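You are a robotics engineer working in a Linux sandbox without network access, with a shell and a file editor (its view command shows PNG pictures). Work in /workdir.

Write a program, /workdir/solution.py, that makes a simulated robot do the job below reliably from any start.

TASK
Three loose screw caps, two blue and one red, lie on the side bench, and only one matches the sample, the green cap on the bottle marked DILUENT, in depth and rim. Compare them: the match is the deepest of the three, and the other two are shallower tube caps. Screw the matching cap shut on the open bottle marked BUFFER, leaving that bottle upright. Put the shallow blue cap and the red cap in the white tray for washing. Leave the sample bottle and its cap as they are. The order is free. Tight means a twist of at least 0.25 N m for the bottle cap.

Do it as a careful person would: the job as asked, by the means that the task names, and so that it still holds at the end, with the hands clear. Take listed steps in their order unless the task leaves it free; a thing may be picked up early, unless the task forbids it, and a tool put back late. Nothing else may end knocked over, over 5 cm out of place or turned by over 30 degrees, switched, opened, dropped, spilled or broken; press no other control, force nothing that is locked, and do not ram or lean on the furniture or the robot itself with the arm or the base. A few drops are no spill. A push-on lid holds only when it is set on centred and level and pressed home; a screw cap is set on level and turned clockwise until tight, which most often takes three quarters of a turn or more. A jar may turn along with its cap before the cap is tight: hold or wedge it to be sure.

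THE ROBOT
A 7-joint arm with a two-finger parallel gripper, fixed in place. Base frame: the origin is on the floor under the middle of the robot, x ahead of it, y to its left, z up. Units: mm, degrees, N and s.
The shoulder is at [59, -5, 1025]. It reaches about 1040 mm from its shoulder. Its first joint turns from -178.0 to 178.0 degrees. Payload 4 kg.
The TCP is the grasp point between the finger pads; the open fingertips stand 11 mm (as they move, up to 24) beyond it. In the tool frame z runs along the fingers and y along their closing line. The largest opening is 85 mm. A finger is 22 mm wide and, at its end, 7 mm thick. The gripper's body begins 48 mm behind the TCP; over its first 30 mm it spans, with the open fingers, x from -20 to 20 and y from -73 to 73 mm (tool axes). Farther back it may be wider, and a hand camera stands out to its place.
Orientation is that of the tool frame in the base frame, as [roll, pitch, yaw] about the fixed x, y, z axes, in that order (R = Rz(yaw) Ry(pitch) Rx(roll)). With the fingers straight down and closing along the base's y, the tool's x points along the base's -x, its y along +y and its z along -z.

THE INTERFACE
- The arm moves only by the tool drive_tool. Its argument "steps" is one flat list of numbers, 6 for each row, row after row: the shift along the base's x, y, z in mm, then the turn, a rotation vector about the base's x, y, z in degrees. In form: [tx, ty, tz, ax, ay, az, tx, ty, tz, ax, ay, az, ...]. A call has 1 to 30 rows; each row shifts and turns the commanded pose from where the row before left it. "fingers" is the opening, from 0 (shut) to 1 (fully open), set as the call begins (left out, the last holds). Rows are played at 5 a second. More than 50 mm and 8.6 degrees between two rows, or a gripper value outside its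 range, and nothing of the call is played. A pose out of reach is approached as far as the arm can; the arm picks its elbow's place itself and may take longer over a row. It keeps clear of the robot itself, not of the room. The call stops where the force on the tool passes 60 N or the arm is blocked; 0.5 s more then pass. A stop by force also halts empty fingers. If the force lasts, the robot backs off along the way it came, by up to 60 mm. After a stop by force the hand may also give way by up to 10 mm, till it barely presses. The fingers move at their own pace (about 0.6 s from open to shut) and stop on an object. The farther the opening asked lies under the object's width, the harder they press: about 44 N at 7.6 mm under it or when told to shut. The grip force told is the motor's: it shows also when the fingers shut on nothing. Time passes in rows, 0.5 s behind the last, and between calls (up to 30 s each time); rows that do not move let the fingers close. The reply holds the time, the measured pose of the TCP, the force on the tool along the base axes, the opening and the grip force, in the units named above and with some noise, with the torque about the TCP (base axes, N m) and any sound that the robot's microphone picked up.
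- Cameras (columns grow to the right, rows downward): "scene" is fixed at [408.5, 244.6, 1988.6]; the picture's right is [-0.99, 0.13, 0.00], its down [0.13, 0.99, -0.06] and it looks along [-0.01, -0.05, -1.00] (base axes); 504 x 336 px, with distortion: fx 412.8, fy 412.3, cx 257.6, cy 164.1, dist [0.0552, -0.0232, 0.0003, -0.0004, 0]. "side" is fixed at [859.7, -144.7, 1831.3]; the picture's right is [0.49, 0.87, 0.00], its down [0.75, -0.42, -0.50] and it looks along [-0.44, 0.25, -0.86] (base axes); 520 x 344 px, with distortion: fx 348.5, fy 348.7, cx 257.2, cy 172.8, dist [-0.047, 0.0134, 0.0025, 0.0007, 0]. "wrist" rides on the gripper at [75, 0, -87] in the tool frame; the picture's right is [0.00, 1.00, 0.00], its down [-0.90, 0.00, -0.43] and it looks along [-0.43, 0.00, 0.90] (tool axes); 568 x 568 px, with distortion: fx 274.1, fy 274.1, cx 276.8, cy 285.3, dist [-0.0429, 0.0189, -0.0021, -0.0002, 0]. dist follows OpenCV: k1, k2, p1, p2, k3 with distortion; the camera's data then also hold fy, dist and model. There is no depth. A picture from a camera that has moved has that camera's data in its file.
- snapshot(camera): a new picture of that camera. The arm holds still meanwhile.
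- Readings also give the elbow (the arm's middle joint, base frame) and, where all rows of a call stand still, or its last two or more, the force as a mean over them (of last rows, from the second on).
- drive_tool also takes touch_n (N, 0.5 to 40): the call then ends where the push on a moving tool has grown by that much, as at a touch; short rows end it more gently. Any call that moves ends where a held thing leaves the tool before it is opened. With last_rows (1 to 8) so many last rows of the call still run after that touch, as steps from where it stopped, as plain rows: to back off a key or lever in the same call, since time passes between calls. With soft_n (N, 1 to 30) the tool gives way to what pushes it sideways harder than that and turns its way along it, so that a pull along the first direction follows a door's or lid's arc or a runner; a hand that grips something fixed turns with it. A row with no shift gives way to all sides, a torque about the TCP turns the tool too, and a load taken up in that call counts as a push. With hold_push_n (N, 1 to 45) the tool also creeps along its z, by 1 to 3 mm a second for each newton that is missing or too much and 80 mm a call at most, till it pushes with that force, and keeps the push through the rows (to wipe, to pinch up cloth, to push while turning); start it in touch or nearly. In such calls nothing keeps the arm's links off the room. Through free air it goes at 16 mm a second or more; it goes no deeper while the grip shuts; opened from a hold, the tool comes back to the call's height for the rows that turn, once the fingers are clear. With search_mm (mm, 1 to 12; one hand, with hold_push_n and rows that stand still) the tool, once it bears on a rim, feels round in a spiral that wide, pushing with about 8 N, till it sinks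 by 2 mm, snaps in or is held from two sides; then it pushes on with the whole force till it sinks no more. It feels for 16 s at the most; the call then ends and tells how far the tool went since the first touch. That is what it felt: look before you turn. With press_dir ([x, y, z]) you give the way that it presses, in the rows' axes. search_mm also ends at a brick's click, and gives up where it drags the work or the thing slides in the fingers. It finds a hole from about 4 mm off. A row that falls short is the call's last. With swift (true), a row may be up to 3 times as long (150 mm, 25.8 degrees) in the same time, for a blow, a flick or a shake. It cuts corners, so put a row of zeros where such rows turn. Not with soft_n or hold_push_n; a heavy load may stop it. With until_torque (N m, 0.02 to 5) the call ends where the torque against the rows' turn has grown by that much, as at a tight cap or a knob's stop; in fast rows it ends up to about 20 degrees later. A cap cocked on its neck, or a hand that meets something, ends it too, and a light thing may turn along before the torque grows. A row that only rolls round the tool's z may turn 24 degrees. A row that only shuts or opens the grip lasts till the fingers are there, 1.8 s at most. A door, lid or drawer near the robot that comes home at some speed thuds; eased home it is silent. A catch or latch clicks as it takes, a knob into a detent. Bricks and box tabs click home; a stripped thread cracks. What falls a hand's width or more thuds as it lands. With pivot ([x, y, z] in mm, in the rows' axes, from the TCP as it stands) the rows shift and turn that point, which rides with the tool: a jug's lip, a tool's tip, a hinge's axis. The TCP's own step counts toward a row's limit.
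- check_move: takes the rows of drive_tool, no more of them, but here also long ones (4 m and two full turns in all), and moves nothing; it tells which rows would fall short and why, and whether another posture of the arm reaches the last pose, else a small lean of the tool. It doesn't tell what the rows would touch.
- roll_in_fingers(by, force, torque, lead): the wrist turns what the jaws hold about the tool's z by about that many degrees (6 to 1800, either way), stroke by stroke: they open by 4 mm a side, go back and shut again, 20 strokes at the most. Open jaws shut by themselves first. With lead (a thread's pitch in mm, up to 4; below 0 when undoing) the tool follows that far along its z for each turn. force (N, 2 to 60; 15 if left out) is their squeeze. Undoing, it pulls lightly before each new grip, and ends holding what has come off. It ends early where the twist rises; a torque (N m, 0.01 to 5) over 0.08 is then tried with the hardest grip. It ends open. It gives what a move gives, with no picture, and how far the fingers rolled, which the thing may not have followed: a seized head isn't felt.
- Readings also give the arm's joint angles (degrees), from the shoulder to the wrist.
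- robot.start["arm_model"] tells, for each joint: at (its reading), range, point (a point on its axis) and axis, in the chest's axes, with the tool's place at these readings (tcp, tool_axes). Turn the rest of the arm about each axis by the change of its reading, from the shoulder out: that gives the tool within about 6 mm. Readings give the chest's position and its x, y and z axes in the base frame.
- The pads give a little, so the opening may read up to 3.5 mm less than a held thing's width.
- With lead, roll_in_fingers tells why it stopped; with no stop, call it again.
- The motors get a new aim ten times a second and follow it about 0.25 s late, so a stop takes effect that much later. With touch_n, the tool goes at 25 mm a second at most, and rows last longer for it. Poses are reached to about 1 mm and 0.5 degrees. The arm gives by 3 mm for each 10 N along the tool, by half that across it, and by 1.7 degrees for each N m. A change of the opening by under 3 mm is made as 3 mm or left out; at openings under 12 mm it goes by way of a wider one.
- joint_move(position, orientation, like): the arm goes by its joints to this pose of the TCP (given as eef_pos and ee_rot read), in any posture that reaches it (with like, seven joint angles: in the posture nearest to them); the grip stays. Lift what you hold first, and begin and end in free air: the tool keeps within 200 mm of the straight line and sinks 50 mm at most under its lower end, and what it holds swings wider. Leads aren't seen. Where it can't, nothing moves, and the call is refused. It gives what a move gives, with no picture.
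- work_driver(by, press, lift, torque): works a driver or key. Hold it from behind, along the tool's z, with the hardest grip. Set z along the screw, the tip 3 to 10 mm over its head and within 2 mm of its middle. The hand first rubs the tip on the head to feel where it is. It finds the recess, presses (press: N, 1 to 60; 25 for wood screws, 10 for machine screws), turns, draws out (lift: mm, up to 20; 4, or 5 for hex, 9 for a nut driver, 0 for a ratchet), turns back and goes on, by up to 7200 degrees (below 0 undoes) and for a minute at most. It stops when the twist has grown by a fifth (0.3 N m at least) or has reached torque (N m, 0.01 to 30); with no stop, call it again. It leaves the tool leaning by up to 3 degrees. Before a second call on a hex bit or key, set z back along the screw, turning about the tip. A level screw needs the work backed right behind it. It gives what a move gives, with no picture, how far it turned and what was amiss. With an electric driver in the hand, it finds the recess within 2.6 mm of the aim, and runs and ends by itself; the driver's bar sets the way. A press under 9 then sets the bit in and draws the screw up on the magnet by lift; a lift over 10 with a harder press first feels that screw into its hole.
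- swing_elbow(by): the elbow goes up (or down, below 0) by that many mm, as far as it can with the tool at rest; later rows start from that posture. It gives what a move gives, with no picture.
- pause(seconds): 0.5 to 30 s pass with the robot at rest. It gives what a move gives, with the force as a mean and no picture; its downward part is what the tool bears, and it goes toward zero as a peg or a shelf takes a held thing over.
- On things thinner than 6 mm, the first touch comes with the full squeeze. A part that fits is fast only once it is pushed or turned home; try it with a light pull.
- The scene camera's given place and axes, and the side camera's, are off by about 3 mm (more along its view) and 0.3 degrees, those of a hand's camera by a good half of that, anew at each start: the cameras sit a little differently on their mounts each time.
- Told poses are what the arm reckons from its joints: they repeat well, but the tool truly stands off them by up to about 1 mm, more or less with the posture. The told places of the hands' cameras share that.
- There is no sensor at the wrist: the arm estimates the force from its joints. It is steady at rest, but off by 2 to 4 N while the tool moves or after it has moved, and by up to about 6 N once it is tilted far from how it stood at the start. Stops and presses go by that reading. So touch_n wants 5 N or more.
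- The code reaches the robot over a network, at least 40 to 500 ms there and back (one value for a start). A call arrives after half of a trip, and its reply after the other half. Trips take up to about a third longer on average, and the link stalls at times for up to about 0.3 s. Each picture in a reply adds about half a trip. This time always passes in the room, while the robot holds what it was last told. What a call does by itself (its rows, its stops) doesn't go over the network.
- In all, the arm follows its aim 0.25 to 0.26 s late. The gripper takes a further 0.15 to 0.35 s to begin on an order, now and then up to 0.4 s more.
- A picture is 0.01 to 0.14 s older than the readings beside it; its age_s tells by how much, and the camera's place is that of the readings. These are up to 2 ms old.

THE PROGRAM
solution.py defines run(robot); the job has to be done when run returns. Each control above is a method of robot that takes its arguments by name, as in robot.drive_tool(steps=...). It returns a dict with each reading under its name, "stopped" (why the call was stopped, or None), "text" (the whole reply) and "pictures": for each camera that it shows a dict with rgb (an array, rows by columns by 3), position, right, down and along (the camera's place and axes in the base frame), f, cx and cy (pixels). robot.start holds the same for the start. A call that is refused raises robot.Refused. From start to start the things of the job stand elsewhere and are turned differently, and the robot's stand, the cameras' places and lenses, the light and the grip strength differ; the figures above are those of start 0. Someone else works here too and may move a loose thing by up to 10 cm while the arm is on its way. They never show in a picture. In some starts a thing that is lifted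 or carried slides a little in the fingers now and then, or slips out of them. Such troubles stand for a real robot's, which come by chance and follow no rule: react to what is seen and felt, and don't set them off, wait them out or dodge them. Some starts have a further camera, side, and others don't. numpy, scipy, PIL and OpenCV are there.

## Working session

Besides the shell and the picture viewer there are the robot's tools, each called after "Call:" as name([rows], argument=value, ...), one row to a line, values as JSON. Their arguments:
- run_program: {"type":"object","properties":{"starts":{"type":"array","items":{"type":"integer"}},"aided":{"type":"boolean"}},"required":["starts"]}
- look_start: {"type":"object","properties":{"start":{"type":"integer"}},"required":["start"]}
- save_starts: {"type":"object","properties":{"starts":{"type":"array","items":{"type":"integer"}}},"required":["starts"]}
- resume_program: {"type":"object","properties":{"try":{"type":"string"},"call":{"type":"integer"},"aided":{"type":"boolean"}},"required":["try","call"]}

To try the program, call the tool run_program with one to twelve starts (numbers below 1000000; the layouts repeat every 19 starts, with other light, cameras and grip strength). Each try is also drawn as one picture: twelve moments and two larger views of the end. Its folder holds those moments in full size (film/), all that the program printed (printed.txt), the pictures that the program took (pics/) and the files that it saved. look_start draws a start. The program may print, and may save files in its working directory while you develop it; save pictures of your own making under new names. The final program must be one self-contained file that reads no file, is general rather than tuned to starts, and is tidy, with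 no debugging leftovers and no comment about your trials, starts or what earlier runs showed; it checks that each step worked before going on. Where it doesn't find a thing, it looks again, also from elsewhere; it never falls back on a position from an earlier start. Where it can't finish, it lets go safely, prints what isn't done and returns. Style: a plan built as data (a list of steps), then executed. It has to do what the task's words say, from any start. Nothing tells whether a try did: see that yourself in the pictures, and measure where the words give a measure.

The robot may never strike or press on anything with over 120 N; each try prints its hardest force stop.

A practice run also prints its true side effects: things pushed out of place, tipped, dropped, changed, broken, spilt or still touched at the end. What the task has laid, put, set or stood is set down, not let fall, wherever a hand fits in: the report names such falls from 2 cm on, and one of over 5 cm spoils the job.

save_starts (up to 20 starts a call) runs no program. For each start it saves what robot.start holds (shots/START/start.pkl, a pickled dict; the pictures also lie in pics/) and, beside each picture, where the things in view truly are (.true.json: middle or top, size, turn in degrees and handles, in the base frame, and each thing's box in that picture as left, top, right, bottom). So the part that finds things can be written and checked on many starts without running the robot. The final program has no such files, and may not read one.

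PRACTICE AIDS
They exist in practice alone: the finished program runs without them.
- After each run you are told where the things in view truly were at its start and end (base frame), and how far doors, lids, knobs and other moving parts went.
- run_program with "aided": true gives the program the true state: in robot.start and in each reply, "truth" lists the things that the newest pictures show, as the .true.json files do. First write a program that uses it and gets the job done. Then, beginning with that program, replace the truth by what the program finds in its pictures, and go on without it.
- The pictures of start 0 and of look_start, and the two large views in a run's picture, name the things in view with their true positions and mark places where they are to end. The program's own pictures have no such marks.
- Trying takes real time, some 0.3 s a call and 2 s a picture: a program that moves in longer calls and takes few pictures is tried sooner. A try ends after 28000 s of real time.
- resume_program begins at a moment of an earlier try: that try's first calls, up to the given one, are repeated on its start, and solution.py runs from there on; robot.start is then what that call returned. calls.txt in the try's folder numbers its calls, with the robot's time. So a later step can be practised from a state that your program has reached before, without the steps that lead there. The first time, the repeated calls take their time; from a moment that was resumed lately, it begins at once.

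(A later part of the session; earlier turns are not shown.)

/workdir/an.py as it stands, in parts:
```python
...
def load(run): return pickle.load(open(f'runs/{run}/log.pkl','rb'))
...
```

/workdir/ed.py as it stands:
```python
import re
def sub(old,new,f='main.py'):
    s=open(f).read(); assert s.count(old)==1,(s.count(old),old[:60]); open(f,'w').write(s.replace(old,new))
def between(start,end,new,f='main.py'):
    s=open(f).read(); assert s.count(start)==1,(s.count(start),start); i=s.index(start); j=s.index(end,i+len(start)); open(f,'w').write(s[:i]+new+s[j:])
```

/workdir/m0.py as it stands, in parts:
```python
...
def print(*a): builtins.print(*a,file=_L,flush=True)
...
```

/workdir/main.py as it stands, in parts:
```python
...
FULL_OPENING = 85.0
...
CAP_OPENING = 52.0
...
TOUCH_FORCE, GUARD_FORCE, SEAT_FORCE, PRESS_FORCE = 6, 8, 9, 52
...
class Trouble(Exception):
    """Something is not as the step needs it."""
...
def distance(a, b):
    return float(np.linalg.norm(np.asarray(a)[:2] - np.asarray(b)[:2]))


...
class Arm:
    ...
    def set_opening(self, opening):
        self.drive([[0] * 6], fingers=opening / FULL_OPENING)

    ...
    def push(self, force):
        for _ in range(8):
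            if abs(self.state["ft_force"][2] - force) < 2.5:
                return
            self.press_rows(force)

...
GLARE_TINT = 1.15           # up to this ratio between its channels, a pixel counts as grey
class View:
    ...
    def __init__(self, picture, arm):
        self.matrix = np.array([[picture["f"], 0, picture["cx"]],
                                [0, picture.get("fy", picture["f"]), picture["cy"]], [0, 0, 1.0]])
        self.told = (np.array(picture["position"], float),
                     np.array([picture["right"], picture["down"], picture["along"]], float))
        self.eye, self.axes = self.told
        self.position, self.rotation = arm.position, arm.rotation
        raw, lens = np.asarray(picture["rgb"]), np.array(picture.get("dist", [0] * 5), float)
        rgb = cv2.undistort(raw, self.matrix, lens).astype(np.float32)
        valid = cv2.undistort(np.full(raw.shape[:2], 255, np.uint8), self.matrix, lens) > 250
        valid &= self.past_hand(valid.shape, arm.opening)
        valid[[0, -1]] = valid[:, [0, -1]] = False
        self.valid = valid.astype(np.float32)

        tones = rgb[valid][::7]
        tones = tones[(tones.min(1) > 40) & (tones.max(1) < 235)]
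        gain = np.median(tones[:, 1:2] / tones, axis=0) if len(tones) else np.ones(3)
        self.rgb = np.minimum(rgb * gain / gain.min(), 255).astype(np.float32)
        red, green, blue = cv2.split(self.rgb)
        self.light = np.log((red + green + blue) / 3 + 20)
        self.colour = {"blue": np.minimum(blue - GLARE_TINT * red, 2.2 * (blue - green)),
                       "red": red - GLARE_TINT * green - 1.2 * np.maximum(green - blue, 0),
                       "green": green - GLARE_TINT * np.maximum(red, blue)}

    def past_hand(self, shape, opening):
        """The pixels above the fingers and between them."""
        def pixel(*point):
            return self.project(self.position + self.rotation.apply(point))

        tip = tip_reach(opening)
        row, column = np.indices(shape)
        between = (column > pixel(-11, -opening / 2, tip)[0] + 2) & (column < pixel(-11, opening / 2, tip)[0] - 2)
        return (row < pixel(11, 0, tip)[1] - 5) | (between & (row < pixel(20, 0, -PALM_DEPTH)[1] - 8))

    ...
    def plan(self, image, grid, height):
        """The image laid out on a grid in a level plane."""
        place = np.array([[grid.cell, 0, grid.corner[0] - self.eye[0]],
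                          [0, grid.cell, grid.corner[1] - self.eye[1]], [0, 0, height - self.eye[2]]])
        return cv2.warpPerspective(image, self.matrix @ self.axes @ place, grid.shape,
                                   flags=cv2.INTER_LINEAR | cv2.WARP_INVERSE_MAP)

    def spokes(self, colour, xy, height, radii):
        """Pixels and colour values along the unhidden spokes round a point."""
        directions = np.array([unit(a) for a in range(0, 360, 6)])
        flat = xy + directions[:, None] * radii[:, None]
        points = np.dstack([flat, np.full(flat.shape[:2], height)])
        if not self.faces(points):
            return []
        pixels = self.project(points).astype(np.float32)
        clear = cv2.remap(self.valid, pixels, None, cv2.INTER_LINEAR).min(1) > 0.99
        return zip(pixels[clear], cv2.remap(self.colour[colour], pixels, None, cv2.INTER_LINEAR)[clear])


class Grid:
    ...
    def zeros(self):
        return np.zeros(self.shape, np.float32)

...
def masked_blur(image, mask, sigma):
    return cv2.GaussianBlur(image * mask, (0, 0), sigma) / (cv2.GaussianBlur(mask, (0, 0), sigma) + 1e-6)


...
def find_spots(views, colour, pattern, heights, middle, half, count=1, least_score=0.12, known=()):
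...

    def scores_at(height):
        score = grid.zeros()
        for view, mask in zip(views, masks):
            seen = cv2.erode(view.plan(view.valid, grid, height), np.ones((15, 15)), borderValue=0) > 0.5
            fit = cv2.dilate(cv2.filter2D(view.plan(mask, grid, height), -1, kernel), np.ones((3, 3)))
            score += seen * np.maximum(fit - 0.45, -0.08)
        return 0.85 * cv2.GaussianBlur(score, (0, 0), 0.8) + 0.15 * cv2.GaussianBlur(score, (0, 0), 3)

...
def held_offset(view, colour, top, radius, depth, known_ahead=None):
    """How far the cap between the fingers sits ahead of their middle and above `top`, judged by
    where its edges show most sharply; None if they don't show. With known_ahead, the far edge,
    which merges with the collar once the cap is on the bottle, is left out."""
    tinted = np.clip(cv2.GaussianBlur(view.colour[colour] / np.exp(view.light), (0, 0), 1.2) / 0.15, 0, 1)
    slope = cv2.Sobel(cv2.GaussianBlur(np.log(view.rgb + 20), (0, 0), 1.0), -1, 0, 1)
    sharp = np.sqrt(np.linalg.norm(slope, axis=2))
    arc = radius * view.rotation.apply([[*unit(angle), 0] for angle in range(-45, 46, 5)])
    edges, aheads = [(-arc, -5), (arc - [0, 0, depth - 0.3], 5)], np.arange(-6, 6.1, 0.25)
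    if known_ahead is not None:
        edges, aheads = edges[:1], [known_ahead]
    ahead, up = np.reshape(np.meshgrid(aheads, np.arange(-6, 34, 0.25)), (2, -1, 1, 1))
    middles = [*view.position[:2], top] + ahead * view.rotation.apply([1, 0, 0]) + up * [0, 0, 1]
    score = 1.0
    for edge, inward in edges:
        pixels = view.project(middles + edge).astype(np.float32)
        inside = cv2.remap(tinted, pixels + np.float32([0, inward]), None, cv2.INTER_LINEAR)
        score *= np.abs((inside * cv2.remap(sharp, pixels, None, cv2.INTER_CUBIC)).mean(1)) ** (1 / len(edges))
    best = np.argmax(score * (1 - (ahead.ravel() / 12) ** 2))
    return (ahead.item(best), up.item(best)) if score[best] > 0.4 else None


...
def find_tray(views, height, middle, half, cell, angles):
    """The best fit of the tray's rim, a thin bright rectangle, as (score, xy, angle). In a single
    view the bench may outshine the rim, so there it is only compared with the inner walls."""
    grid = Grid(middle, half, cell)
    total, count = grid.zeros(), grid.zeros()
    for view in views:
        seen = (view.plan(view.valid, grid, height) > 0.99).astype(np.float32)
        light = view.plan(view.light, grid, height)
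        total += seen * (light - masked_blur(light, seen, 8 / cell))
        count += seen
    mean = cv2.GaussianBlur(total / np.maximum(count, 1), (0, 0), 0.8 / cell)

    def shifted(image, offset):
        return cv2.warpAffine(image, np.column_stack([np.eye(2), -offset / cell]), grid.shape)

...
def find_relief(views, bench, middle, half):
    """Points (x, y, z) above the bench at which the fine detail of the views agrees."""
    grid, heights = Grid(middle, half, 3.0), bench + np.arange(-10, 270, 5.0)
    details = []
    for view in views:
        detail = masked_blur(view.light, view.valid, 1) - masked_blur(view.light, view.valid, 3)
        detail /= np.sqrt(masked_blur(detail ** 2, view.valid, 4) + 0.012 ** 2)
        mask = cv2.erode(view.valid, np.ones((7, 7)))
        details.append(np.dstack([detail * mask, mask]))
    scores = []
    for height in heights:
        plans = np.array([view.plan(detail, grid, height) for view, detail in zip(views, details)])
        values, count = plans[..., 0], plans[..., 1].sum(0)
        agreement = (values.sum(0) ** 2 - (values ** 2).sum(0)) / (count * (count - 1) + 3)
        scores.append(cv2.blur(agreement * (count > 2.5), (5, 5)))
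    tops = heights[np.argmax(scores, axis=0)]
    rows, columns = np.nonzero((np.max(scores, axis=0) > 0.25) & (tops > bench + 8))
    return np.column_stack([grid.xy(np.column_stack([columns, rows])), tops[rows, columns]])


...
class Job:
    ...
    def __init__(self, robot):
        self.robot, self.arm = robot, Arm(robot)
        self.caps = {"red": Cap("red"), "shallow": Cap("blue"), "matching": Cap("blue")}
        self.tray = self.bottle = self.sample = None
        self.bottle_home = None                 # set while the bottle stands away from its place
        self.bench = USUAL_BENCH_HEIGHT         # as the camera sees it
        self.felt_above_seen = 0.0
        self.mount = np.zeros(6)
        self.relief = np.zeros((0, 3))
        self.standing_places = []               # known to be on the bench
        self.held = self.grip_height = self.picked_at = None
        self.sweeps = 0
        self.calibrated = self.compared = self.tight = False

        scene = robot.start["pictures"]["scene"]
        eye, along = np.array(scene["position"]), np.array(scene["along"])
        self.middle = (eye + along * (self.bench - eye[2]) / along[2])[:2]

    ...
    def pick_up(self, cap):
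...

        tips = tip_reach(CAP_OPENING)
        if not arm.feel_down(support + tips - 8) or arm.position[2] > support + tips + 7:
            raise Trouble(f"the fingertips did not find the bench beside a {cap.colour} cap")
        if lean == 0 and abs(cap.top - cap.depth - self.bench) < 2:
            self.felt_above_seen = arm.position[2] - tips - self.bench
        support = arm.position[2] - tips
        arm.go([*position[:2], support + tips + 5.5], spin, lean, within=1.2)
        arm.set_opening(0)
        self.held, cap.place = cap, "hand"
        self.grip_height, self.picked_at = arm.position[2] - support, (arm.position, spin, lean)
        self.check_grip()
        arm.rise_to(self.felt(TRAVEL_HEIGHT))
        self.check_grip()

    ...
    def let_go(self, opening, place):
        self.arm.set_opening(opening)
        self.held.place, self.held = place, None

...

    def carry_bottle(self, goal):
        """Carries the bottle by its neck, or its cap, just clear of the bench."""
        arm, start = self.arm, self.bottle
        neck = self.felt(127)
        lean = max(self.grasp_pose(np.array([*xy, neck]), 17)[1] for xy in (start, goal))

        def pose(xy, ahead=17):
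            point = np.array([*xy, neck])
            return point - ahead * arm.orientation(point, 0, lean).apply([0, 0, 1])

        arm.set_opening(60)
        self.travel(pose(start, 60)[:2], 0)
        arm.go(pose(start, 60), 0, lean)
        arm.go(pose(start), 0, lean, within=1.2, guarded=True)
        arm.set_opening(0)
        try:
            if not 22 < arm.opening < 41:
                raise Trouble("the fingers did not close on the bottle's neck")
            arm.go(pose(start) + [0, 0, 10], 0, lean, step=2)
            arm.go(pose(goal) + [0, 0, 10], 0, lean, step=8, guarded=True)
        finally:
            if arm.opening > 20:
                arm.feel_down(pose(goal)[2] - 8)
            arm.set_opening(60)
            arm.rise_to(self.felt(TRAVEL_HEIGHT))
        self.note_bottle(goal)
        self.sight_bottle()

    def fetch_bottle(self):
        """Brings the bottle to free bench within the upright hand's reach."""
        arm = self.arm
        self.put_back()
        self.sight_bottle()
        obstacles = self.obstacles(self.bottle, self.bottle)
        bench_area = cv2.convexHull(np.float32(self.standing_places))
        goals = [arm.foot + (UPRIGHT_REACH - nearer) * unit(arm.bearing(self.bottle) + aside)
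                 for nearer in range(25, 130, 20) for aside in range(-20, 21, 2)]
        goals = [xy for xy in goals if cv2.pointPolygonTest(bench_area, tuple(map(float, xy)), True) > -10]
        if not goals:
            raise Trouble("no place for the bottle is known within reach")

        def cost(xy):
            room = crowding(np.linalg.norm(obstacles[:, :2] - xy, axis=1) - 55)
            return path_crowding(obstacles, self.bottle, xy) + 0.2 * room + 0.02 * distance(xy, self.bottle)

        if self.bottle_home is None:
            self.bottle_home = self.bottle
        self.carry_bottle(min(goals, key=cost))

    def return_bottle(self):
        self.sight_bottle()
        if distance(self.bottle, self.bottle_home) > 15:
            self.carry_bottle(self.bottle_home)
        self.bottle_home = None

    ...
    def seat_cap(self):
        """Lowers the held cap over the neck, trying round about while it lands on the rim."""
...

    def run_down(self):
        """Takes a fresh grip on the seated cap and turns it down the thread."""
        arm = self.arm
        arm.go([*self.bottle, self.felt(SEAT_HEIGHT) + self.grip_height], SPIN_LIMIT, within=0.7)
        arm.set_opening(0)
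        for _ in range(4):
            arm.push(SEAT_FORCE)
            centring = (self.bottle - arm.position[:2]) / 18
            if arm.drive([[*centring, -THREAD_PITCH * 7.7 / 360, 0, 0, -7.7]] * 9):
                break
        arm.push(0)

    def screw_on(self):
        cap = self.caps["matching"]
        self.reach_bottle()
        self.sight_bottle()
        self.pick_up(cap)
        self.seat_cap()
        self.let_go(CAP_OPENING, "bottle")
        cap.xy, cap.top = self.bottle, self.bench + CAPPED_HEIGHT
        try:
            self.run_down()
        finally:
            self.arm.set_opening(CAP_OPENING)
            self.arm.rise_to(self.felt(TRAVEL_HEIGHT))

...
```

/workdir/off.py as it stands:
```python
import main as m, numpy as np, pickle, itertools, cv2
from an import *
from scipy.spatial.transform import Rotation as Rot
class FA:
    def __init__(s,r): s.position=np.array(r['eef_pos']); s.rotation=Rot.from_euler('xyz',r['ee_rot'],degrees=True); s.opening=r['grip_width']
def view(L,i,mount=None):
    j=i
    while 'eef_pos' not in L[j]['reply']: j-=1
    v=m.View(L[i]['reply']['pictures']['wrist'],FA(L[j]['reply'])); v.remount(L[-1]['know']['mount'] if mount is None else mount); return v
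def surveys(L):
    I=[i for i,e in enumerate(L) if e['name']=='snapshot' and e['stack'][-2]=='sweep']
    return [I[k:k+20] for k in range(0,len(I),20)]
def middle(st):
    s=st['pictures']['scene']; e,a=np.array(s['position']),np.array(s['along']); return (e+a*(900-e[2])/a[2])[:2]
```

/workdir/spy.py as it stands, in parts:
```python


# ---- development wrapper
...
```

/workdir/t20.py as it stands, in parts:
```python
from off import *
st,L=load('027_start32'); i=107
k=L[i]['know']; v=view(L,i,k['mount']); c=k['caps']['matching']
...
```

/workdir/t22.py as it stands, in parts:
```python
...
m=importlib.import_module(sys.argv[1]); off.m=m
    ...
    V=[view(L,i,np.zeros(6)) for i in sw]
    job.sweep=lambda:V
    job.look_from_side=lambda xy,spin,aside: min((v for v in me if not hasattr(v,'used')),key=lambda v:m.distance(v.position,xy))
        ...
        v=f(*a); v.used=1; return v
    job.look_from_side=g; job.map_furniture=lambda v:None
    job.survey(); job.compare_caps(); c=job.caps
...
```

Call:
resume_program(try="030_start38", call=183, aided=true)

```text
start 38: the program ran to its end; ended at 759 s after 291 calls; force stops 0; side effects: none; picture: runs/033_start38/film.png
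truly, at the start (base frame, mm): buffer bottle middle [428.0, 267.0, 966.0], turned -29.0 degrees; tall tube cap middle [629.0, 78.0, 906.0], turned -135.0 degrees; reagent reservoir middle [298.0, 442.0, 921.0], turned -30.0 degrees; tall tube cap middle [629.0, 191.0, 906.0], turned -135.0 degrees; diluent bottle middle [729.0, -43.0, 966.0], turned -31.0 degrees; bottle cap middle [516.0, 219.0, 908.0], turned -135.0 degrees; stirrer plate heat dial middle [586.0, 324.0, 950.0], turned to 270.0 degrees (shut 270.0, open 0.0); tall tube middle [463.0, 513.0, 959.0], turned -135.0 degrees; sponge middle [191.0, 545.0, 916.0]; tall tube stand middle [424.0, 552.0, 925.0], turned -135.0 degrees; tall tube middle [385.0, 591.0, 959.0], turned -135.0 degrees; stirrer plate stir dial middle [649.0, 261.0, 950.0], turned to 0.0 degrees (shut 0.0, open 180.0)
truly, at the end (base frame, mm): buffer bottle middle [428.0, 265.0, 966.0], turned -29.0 degrees; tall tube cap middle [277.0, 452.0, 910.0], turned 22.0 degrees; reagent reservoir middle [298.0, 442.0, 921.0], turned -30.0 degrees; tall tube cap middle [319.0, 428.0, 910.0], turned 148.0 degrees; diluent bottle middle [729.0, -43.0, 966.0], turned -31.0 degrees; bottle cap middle [428.0, 265.0, 1031.0], turned 22.0 degrees; stirrer plate heat dial middle [586.0, 324.0, 950.0], turned to 270.0 degrees (shut 270.0, open 0.0); stirrer plate stir dial middle [649.0, 261.0, 950.0], turned to 0.0 degrees (shut 0.0, open 180.0); tall tube middle [463.0, 513.0, 959.0], turned -135.0 degrees; tall tube stand middle [424.0, 552.0, 925.0], turned -135.0 degrees; stirrer plate middle [717.0, 392.0, 950.0], turned -45.0 degrees; tall tube middle [385.0, 591.0, 959.0], turned -135.0 degrees; sponge middle [191.0, 545.0, 916.0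]; conical flask middle [573.0, 615.0, 972.0], turned -45.0 degrees; bottle cap middle [729.0, -43.0, 1028.0], turned -31.0 degrees
truly, parts that move: stirrer plate heat dial turns from 270 (shut) to 0 (open) degrees: 270 at the start, 270 to 270 on the way, 270 at the end; stirrer plate stir dial turns from 0 (shut) to 180 (open) degrees: 0 at the start, 0 to 0 on the way, 0 at the end
0 1050 34.4 43.5 ['0', '0', '1', '0', '1', '1']
0 1047 34.0 43.6 ['0', '1', '0', '0', '0', '0']
0 1045.5 34.0 44.3 ['0', '0', '0', '0', '0', '0']
0 1044 34.4 43.4 ['0', '0', '0', '0', '1', '1']
0 1042 34.0 43.6 ['0', '0', '0', '1', '0', '0']
0 1039 34.0 43.8 ['0', '0', '0', '0', '1', '0']
31 1050 34.4 21.1 ['0', '0', '0', '0', '0', '1']
31 1047 34.4 17.0 ['1', '0', '0', '1', '1', '0']
31 1045.5 34.4 17.7 ['1', '1', '0', '0', '0', '0']
31 1044 34.0 16.8 ['0', '1', '0', '0', '0', '2']
31 1042 34.4 19.5 ['0', '0', '1', '0', '1', '0']
31 1039 34.4 19.8 ['0', '1', '0', '0', '1', '0']
```

```bash
cd /workdir && cat > mem.py <<'E'
import sys,resource,time
sys.argv=['t22','main','027_start32']
from an import *
import gc
t=time.time(); exec(open('t22.py').read().replace("job.map_furniture=lambda v:None","pass").replace("    job.sweep=","    base=0; job.sweep="))
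print('peak MB',resource.getrusage(resource.RUSAGE_SELF).ru_maxrss/1024,time.time()-t)
E
python mem.py; python -c "
from off import *
import resource; L=load('027_start32'); print('base',resource.getrusage(resource.RUSAGE_SELF).ru_maxrss/1024)"
cat > p9.py <<'E'
from ed import *
sub('self.valid = valid.astype(np.float32)','self.mask = valid')
between('''        self.rgb = np.minimum(''','''    def past_hand''','''        self.rgb = np.minimum(rgb * gain / gain.min() + 0.5, 255).astype(np.uint8)

    @property
    def valid(self):
        return self.mask.astype(np.float32)

    @property
    def light(self):
        return np.log(sum(cv2.split(self.rgb.astype(np.float32))) / 3 + 20)

    def colour(self, name):
        """How strongly each pixel shows a colour."""
        red, green, blue = cv2.split(self.rgb.astype(np.float32))
        if name == "blue":
            return np.minimum(blue - GLARE_TINT * red, 2.2 * (blue - green))
        if name == "red":
            return red - GLARE_TINT * green - 1.2 * np.maximum(green - blue, 0)
        return green - GLARE_TINT * np.maximum(red, blue)

''')
s=open('main.py').read().replace('.colour[colour]','.colour(colour)'); open('main.py','w').write(s)
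sub('np.log(view.rgb + 20)','np.log(view.rgb + np.float32(20))')
sub('''    def scores_at(height):
        score = grid.zeros()
        for view, mask in zip(views, masks):
            seen = cv2.erode(view.plan(view.valid, grid, height), np.ones((15, 15)), borderValue=0) > 0.5
''','''    def scores_at(height):
        score = grid.zeros()
        for view, mask in zip(views, masks):
            seen = cv2.erode(view.plan(view.mask, grid, height), np.ones((15, 15)), borderValue=0)
''')
sub('self.mask = valid','self.mask = valid.astype(np.uint8)')
sub('seen = (view.plan(view.valid, grid, height) > 0.99).astype(np.float32)','seen = view.plan(view.mask, grid, height).astype(np.float32)')
between('''    details = []
    for view in views:''','''    tops = heights''','''    total, squares, count = np.zeros((3, len(heights), *grid.shape), np.float32)
    for view in views:
        light, valid = view.light, view.valid
        detail = masked_blur(light, valid, 1) - masked_blur(light, valid, 3)
        detail /= np.sqrt(masked_blur(detail ** 2, valid, 4) + 0.012 ** 2)
        valid = cv2.erode(valid, np.ones((7, 7)))
        for level, height in enumerate(heights):
            values = view.plan(detail * valid, grid, height)
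            total[level] += values
            squares[level] += values ** 2
            count[level] += view.plan(valid, grid, height)
    scores = [cv2.blur((t ** 2 - s) / (n * (n - 1) + 3) * (n > 2.5), (5, 5)) for t, s, n in zip(total, squares, count)]
''')
# the regrip is checked, and the bottle always goes back
sub('''    def run_down(self):
        """Takes a fresh grip on the seated cap and turns it down the thread."""''','''    def run_down(self, width):
        """Takes a fresh grip on the seated cap and turns it down the thread."""''')
sub('''        arm.set_opening(0)
        for _ in range(4):
            arm.push(SEAT_FORCE)
''','''        arm.set_opening(0)
        for _ in range(4):
            if abs(arm.opening - width) > 1.4:
                raise Trouble("the fingers do not hold the cap squarely")
            arm.push(SEAT_FORCE)
''')
sub('''        self.seat_cap()
        self.let_go(CAP_OPENING, "bottle")
''','''        self.seat_cap()
        self.note_home()
        width = self.arm.opening
        self.let_go(CAP_OPENING, "bottle")
''')
sub('''            self.run_down()
        finally:
            self.arm.set_opening(CAP_OPENING)
''','''            self.run_down(width)
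        finally:
            self.arm.set_opening(FULL_OPENING)
''')
sub('''        if self.bottle_home is None:
            self.bottle_home = self.bottle
        self.carry_bottle(min(goals, key=cost))
''','''        self.note_home()
        self.carry_bottle(min(goals, key=cost))
''')
sub('''    def carry_bottle(self, goal):''','''    def note_home(self):
        if self.bottle_home is None:
            self.bottle_home = self.bottle

    def carry_bottle(self, goal):''')
sub('distance(self.bottle, self.bottle_home) > 15','distance(self.bottle, self.bottle_home) > 25')
sub('# set while the bottle stands away from its place','# where the bottle stood before it was handled')
E
python p9.py && python mem.py; python - <<'E'
from off import *
import main_v2
st,L=load('027_start32'); I=[i for i,e in enumerate(L) if e['name']=='snapshot' and e['stack'][-2]=='sweep'][:20]
V=[view(L,i) for i in I]; print(len(m.find_relief(V,900,middle(st),520)))
import off; off.m=main_v2; V=[view(L,i) for i in I]; print(len(main_v2.find_relief(V,900,middle(st),520)))
E
```

```text
027_start32 lead 3.5 red 0.5 bench 898.7 r [17.9, 18.2, 17.5] err [1.  1.5 4.9 1.5]
base 176.8984375
027_start32 lead 3.5 red 0.5 bench 898.6 r [18.0, 18.2, 17.5] err [1.  1.5 4.9 1.5]
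9947
9940Traceback (most recent call last):
  File "/workdir/mem.py", line 6, in <module>
    print('peak MB',resource.getrusage(resource.RUSAGE_SELF).ru_maxrss/1024,time.time()-t)
                                                                            ~~~~~~~~~~~^~
TypeError: unsupported operand type(s) for -: 'float' and 'dict'
Traceback (most recent call last):
  File "/workdir/mem.py", line 6, in <module>
    print('peak MB',resource.getrusage(resource.RUSAGE_SELF).ru_maxrss/1024,time.time()-t)
                                                                            ~~~~~~~~~~~^~
TypeError: unsupported operand type(s) for -: 'float' and 'dict'
```

```bash
cd /workdir && wc -l main.py spy.py && sed -n 1,420p main.py
```

```text
 1140 main.py
   22 spy.py
 1162 total
"""Screw the deepest of three loose caps on the BUFFER bottle and put the other two in the tray.

Everything is found with the wrist camera and looked at again just before it is touched.
The job is the list PLAN at the end of the file. Units: mm, degrees, N, N m.
"""
import contextlib
import itertools
import math
from dataclasses import dataclass
from typing import Callable

import cv2
import numpy as np
from scipy.optimize import least_squares
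from scipy.spatial.transform import Rotation

# Sizes of the things. Heights count from the bench top.
USUAL_BENCH_HEIGHT = 900.0
TUBE_CAP_DEPTH, BOTTLE_CAP_DEPTH = 12.0, 16.0
TUBE_CAP_RADIUS, BOTTLE_CAP_RADIUS = 18.0, 17.0
BOTTLE_RADIUS, SHOULDER_HEIGHT = 31.0, 108.0
COLLAR_RADIUS, COLLAR_HEIGHT = 15.65, 117.0
RIM_HEIGHT, SEAT_HEIGHT, CAPPED_HEIGHT = 133.0, 124.0, 136.5
THREAD_PITCH = 4.0
TRAY_LENGTH, TRAY_WIDTH, TRAY_HEIGHT, TRAY_FLOOR = 125.0, 83.0, 42.0, 4.0

# The hand and the arm.
FULL_OPENING = 85.0
PALM_DEPTH = 48.0
UPRIGHT_REACH = 610.0       # out to here the hand can stand upright over the bottle
CAP_REACH = 820.0           # out to here it can take a cap off the bench
SPIN_LIMIT = 140

# How the job is done.
TRAVEL_HEIGHT = 185.0
CAP_OPENING = 52.0
FINGER_ROOM = 13.0          # how far the fingertips may stand below the cap as it is set on
TOUCH_FORCE, GUARD_FORCE, SEAT_FORCE, PRESS_FORCE = 6, 8, 9, 52
STROKE = 72
TIGHT_TWIST = 0.25
TRIES = 4


class Trouble(Exception):
    """Something is not as the step needs it."""


def wrap(angle):
    return (angle + 180) % 360 - 180


def unit(angle):
    return np.array([math.cos(math.radians(angle)), math.sin(math.radians(angle))])


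def distance(a, b):
    return float(np.linalg.norm(np.asarray(a)[:2] - np.asarray(b)[:2]))


def tip_reach(opening):
    """How far the fingertips stand beyond the TCP."""
    return float(np.interp(opening, [0, 35, 50, 70, 85], [24, 23, 21, 16.5, 11]))


# ---------------------------------------------------------------------------------- the arm

class Arm:
    """Moves the hand. A pose is a position, a spin about the fingers' axis (0 with the camera on
    the far side) and a lean of the fingers away from the robot, which lengthens the reach."""

    def __init__(self, robot):
        self.robot = robot
        self.state = robot.start
        model = robot.start["arm_model"]
        joints = np.array(model["point"]) + robot.start["chest position"]
        self.foot = joints[0, :2]
        self.shoulder_height = joints[1, 2]
        self.upper_arm = np.linalg.norm(joints[3] - joints[1])
        self.forearm = np.linalg.norm(joints[5] - joints[3])
        self.hand = np.linalg.norm(np.array(model["tcp"]) - model["point"][5])
        self.wrist_limit = model["range"][5][1]

    @property
    def position(self):
        return np.array(self.state["eef_pos"], float)

    @property
    def rotation(self):
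        return Rotation.from_euler("xyz", self.state["ee_rot"], degrees=True)

    @property
    def opening(self):
        return self.state["grip_width"]

    def radius(self, point):
        return distance(point, self.foot)

    def bearing(self, point):
        return math.degrees(math.atan2(point[1] - self.foot[1], point[0] - self.foot[0]))

    def orientation(self, point, spin, lean):
        upward = Rotation.from_euler("ZYZ", [self.bearing(point), -lean, spin], degrees=True)
        return upward * Rotation.from_euler("x", 180, degrees=True)

    def spin_and_lean(self):
        facing = Rotation.from_euler("z", -self.bearing(self.position), degrees=True)
        axes = (facing * self.rotation).as_matrix()
        lean = math.degrees(math.atan2(axes[0, 2], -axes[2, 2]))
        front = Rotation.from_euler("y", lean, degrees=True).apply(axes[:, 0])
        last_joint = self.state["joint angles"][6]
        return last_joint + wrap(math.degrees(math.atan2(front[1], front[0])) - last_joint), lean

    def bends(self, point, lean):
        """Shoulder, elbow and wrist angles for a pose, or None where it is out of reach."""
        out = self.radius(point) - self.hand * math.sin(math.radians(lean))
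        up = point[2] + self.hand * math.cos(math.radians(lean)) - self.shoulder_height
        a, b = self.upper_arm, self.forearm
        cosine = (out ** 2 + up ** 2 - a ** 2 - b ** 2) / (2 * a * b)
        if not -0.8 < cosine < 0.95:
            return None
        elbow = math.acos(cosine)
        shoulder = math.atan2(out, up) - math.atan2(b * math.sin(elbow), a + b * cosine)
        shoulder, elbow = math.degrees(shoulder), math.degrees(elbow)
        wrist = 180 - lean - shoulder - elbow
        return (shoulder, elbow, wrist) if wrist < self.wrist_limit - 3 else None

    def least_lean(self, point, at_least=0):
        for lean in range(max(0, round(at_least)), 60):
            if self.bends(point, lean):
                return lean
        raise Trouble("a place is out of reach")

    def drive(self, rows, **options):
        """Plays up to 30 rows; tells whether the call was stopped."""
        self.state = self.robot.drive_tool(steps=[float(v) for row in rows for v in row], **options)
        return bool(self.state["stopped"])

    def set_opening(self, opening):
        self.drive([[0] * 6], fingers=opening / FULL_OPENING)

    def untwist(self, point, spin, lean):
        """Goes by the joints to a pose, with the whole arm in one upright plane, if there is a way."""
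        lean = self.least_lean(point, lean)
        shoulder, elbow, wrist = self.bends(point, lean)
        with contextlib.suppress(self.robot.Refused):
            self.state = self.robot.joint_move(
                position=[float(v) for v in point],
                orientation=self.orientation(point, spin, lean).as_euler("xyz", degrees=True).tolist(),
                like=[self.bearing(point), shoulder, 0, elbow, 0, wrist, float(spin)])

    def rows_to(self, goal, spin, lean, step):
        start, (first_spin, first_lean) = self.position, self.spin_and_lean()
        turn = abs(spin - first_spin + wrap(self.bearing(goal) - self.bearing(start))) + abs(lean - first_lean)
        count = max(1, math.ceil(np.linalg.norm(goal - start) / step), math.ceil(turn / 7))
        while True:
            rows, before = [], self.rotation
            for share in np.arange(1, count + 1) / count:
                point = start + share * (goal - start)
                tilt = first_lean + share * (lean - first_lean)
                if not self.bends(point, tilt):
                    tilt = self.least_lean(point, tilt)
                after = self.orientation(point, first_spin + share * (spin - first_spin), tilt)
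                rows.append([*(goal - start) / count, *(after * before.inv()).as_rotvec(degrees=True)])
                before = after
            if max(np.linalg.norm(row[3:]) for row in rows) < 8.3 or count > 120:
                return rows
            count += 2

    def go(self, point, spin=None, lean=0, step=40, within=2.5, guarded=False):
        """Goes straight to a pose. A guarded move gives up at a light touch."""
        point = np.array(point, float)
        spin = self.spin_and_lean()[0] if spin is None else spin
        lean = self.least_lean(point, lean)
        options = {"touch_n": GUARD_FORCE} if guarded else {}
        for _ in range(7):
            before = self.position
            if abs(self.state["joint angles"][2]) > 45 and before[2] > USUAL_BENCH_HEIGHT + TRAVEL_HEIGHT - 10:
                self.untwist(before, *self.spin_and_lean())
            stopped = self.drive(self.rows_to(point, spin, lean, step)[:30], **options)
            if stopped and not (guarded and np.linalg.norm(self.position - before) > 2):
                raise Trouble("a move was stopped")
            off = np.linalg.norm(self.position - point)
            askew = math.degrees((self.rotation.inv() * self.orientation(point, spin, lean)).magnitude())
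            if off < within and askew < 1:
                return
        if off > 2.5 or askew > 1.5:
            raise Trouble("a move fell short")

    def rise_to(self, height):
        if self.position[2] < height - 3:
            spin, lean = self.spin_and_lean()
            self.go([*self.position[:2], height], spin, lean if lean > 2 else 0)

    def feel_down(self, lowest):
        """Sinks slowly, at most to a height; tells whether something bears the hand."""
        touched_at = None
        for _ in range(8):
            rows = min(30, int(self.position[2] - lowest))
            if rows < 1:
                break
            if self.drive([[0, 0, -1, 0, 0, 0]] * rows, touch_n=TOUCH_FORCE):
                if touched_at is not None and touched_at - self.position[2] < 1.5:
                    return True
                touched_at = self.position[2]
        return False

    def press_rows(self, force, turn=0.0):
        """A short move toward pushing down with a force, turning meanwhile. It gives way sideways
        and takes out the tilt that pushing gives the hand."""
        felt = np.array(self.state["ft_force"])
        sink = np.clip(0.45 * (force - felt[2]), -10, 10) * (0.5 if turn else 1)
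        aside = 0.12 * felt[:2] * (felt[2] > 20)
        level = np.degrees(np.cross(self.rotation.apply([0, 0, 1]), [0, 0, -1]))
        if self.drive([np.array([*aside, -sink, *level[:2], turn]) / 3] * 3, pivot=[0, 0, PALM_DEPTH]):
            raise Trouble("a push was stopped")

    def push(self, force):
        for _ in range(8):
            if abs(self.state["ft_force"][2] - force) < 2.5:
                return
            self.press_rows(force)

    def twist(self, force=None):
        """Turns the hand clockwise by one stroke, pushing if told; returns the mean opposing torque."""
        torques = []
        for _ in range(STROKE // 9):
            self.press_rows(force or self.state["ft_force"][2], turn=-9)
            torques.append(self.state["moment"][2])
        return float(np.mean(torques[2:]))


# ---------------------------------------------------------------------------------- pictures

GLARE_TINT = 1.15           # up to this ratio between its channels, a pixel counts as grey


class View:
    """An undistorted, white-balanced wrist picture with the hand masked out."""

    def __init__(self, picture, arm):
        self.matrix = np.array([[picture["f"], 0, picture["cx"]],
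                                [0, picture.get("fy", picture["f"]), picture["cy"]], [0, 0, 1.0]])
        self.told = (np.array(picture["position"], float),
                     np.array([picture["right"], picture["down"], picture["along"]], float))
        self.eye, self.axes = self.told
        self.position, self.rotation = arm.position, arm.rotation
        raw, lens = np.asarray(picture["rgb"]), np.array(picture.get("dist", [0] * 5), float)
        rgb = cv2.undistort(raw, self.matrix, lens).astype(np.float32)
        valid = cv2.undistort(np.full(raw.shape[:2], 255, np.uint8), self.matrix, lens) > 250
        valid &= self.past_hand(valid.shape, arm.opening)
        valid[[0, -1]] = valid[:, [0, -1]] = False
        self.mask = valid.astype(np.uint8)

        tones = rgb[valid][::7]
        tones = tones[(tones.min(1) > 40) & (tones.max(1) < 235)]
        gain = np.median(tones[:, 1:2] / tones, axis=0) if len(tones) else np.ones(3)
        self.rgb = np.minimum(rgb * gain / gain.min() + 0.5, 255).astype(np.uint8)

    @property
    def valid(self):
        return self.mask.astype(np.float32)

    @property
    def light(self):
        return np.log(sum(cv2.split(self.rgb.astype(np.float32))) / 3 + 20)

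    def colour(self, name):
        """How strongly each pixel shows a colour."""
        red, green, blue = cv2.split(self.rgb.astype(np.float32))
        if name == "blue":
            return np.minimum(blue - GLARE_TINT * red, 2.2 * (blue - green))
        if name == "red":
            return red - GLARE_TINT * green - 1.2 * np.maximum(green - blue, 0)
        return green - GLARE_TINT * np.maximum(red, blue)

    def past_hand(self, shape, opening):
        """The pixels above the fingers and between them."""
        def pixel(*point):
            return self.project(self.position + self.rotation.apply(point))

        tip = tip_reach(opening)
        row, column = np.indices(shape)
        between = (column > pixel(-11, -opening / 2, tip)[0] + 2) & (column < pixel(-11, opening / 2, tip)[0] - 2)
        return (row < pixel(11, 0, tip)[1] - 5) | (between & (row < pixel(20, 0, -PALM_DEPTH)[1] - 8))

    def remount(self, mount):
        """Corrects the camera's place by a shift and a rotation vector in the tool's axes."""
        eye, axes = self.told
        self.eye = eye + self.rotation.apply(mount[:3])
        self.axes = Rotation.from_rotvec(self.rotation.apply(mount[3:6]), degrees=True).apply(axes)

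    def project(self, points):
        seen = (np.asarray(points, float) - self.eye) @ self.axes.T @ self.matrix.T
        return seen[..., :2] / seen[..., 2:]

    def faces(self, points):
        return ((points - self.eye) @ self.axes[2]).min() > 20

    def hit(self, pixels, height):
        """Where the pixels' rays meet a level plane."""
        rays = np.column_stack([pixels, np.ones(len(pixels))]) @ np.linalg.inv(self.matrix).T @ self.axes
        return self.eye[:2] + rays[:, :2] * (height - self.eye[2]) / rays[:, 2:]

    def plan(self, image, grid, height):
        """The image laid out on a grid in a level plane."""
        place = np.array([[grid.cell, 0, grid.corner[0] - self.eye[0]],
                          [0, grid.cell, grid.corner[1] - self.eye[1]], [0, 0, height - self.eye[2]]])
        return cv2.warpPerspective(image, self.matrix @ self.axes @ place, grid.shape,
                                   flags=cv2.INTER_LINEAR | cv2.WARP_INVERSE_MAP)

    def spokes(self, colour, xy, height, radii):
        """Pixels and colour values along the unhidden spokes round a point."""
        directions = np.array([unit(a) for a in range(0, 360, 6)])
        flat = xy + directions[:, None] * radii[:, None]
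        points = np.dstack([flat, np.full(flat.shape[:2], height)])
        if not self.faces(points):
            return []
        pixels = self.project(points).astype(np.float32)
        clear = cv2.remap(self.valid, pixels, None, cv2.INTER_LINEAR).min(1) > 0.99
        return zip(pixels[clear], cv2.remap(self.colour(colour), pixels, None, cv2.INTER_LINEAR)[clear])


class Grid:
    """A square of cells on the bench."""

    def __init__(self, middle, half, cell):
        self.corner, self.cell = np.asarray(middle)[:2] - half, cell
        self.shape = (int(2 * half / cell),) * 2

    def zeros(self):
        return np.zeros(self.shape, np.float32)

    def xy(self, column_and_row):
        return self.corner + self.cell * np.asarray(column_and_row)


def masked_blur(image, mask, sigma):
    return cv2.GaussianBlur(image * mask, (0, 0), sigma) / (cv2.GaussianBlur(mask, (0, 0), sigma) + 1e-6)


# Round patterns: the least colour that counts, and bands of (inner radius, outer radius, weight).
DISC = 20, [(0, 14, 1), (24, 31, -1.5)]
RING = 12, [(0, 9, -0.7), (14.3, 16.9, 1), (22, 26, -0.7)]


def find_spots(views, colour, pattern, heights, middle, half, count=1, least_score=0.12, known=()):
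    """Places (xy, height) where the views agree on a coloured pattern, best first. Each one known
    or found is wiped from the pictures, so that it isn't found again at another height."""
    grid, (threshold, bands) = Grid(middle, half, 2.5), pattern
    size = int(bands[-1][1] / grid.cell) + 1
    radii = np.hypot(*np.mgrid[-size:size + 1, -size:size + 1]) * grid.cell
    bands = [((radii >= inner) & (radii <= outer), weight) for inner, outer, weight in bands]
    kernel = sum(weight * band / band.sum() for band, weight in bands).astype(np.float32)
    masks = [np.clip((view.colour(colour) - threshold) / threshold, 0, 1) for view in views]

    def scores_at(height):
        score = grid.zeros()
        for view, mask in zip(views, masks):
            seen = cv2.erode(view.plan(view.mask, grid, height), np.ones((15, 15)), borderValue=0)
            fit = cv2.dilate(cv2.filter2D(view.plan(mask, grid, height), -1, kernel), np.ones((3, 3)))
            score += seen * np.maximum(fit - 0.45, -0.08)
        return 0.85 * cv2.GaussianBlur(score, (0, 0), 0.8) + 0.15 * cv2.GaussianBlur(score, (0, 0), 3)

    def wipe(xy, height):
        outline = np.array([[*xy + 25 * unit(angle), height + up] for angle in range(0, 360, 30) for up in (-14, 8)])
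        for view, mask in zip(views, masks):
            if view.faces(outline):
                cv2.fillConvexPoly(mask, cv2.convexHull(view.project(outline).astype(np.int32)), 0)

    for spot in known:
        wipe(*spot)
    spots = []
    while len(spots) < count:
        scores = np.array([scores_at(height) for height in heights])
        level, row, column = np.unravel_index(scores.argmax(), scores.shape)
        if scores[level, row, column] < least_score:
            break
        spots.append((grid.xy((column, row)), heights[level]))
        wipe(*spots[-1])
    return spots


def spot_near(views, cap):
    """Where the views show a cap near its known place, or None."""
    spots = find_spots(views, cap.colour, DISC, [cap.top - 2], cap.xy, 50)
    return spots[0][0] if spots and distance(spots[0][0], cap.xy) < 15 else None


def cap_outline(view, colour, xy, height):
    """Pixels where the colour of a cap that is expected at xy has fallen halfway."""
    radii, outline = np.arange(4, 36, 0.25), []
    for pixels, values in view.spokes(colour, xy, height, radii):
        inner = np.median(values[:20])
        faded = np.flatnonzero(values < 0.4 * inner)
        if inner < 30 or not len(faded) or not 24 <= faded[0] <= len(radii) - 10:
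            continue
        edge = faded[0]
        half = (np.median(values[edge - 18:edge - 6]) + values[edge:edge + 16].min()) / 2
        last = np.flatnonzero(values[:edge + 8] >= half)[-1]
        if last < edge + 7:
            share = (values[last] - half) / (values[last] - values[last + 1])
            outline.append(pixels[last] + share * (pixels[last + 1] - pixels[last]))
    return np.reshape(outline, (-1, 2))


def collar_outline(view, xy, height):
    """Pixels along the middle of the open bottle's blue collar, which is expected round xy."""
    outline = []
    for pixels, values in view.spokes("blue", xy, height, COLLAR_RADIUS + np.arange(-6, 6.1, 0.25)):
        peak, base = values.max(), max(values[0], values[-1])
        if peak - base > 18 and base < 0.55 * peak:
            outline.append(np.average(pixels, axis=0, weights=np.maximum(values - (peak + base) / 2, 0)))
    return np.reshape(outline, (-1, 2))


def held_offset(view, colour, top, radius, depth, known_ahead=None):
    """How far the cap between the fingers sits ahead of their middle and above `top`, judged by
    where its edges show most sharply; None if they don't show. With known_ahead, the far edge,
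    which merges with the collar once the cap is on the bottle, is left out."""
    tinted = np.clip(cv2.GaussianBlur(view.colour(colour) / np.exp(view.light), (0, 0), 1.2) / 0.15, 0, 1)
```

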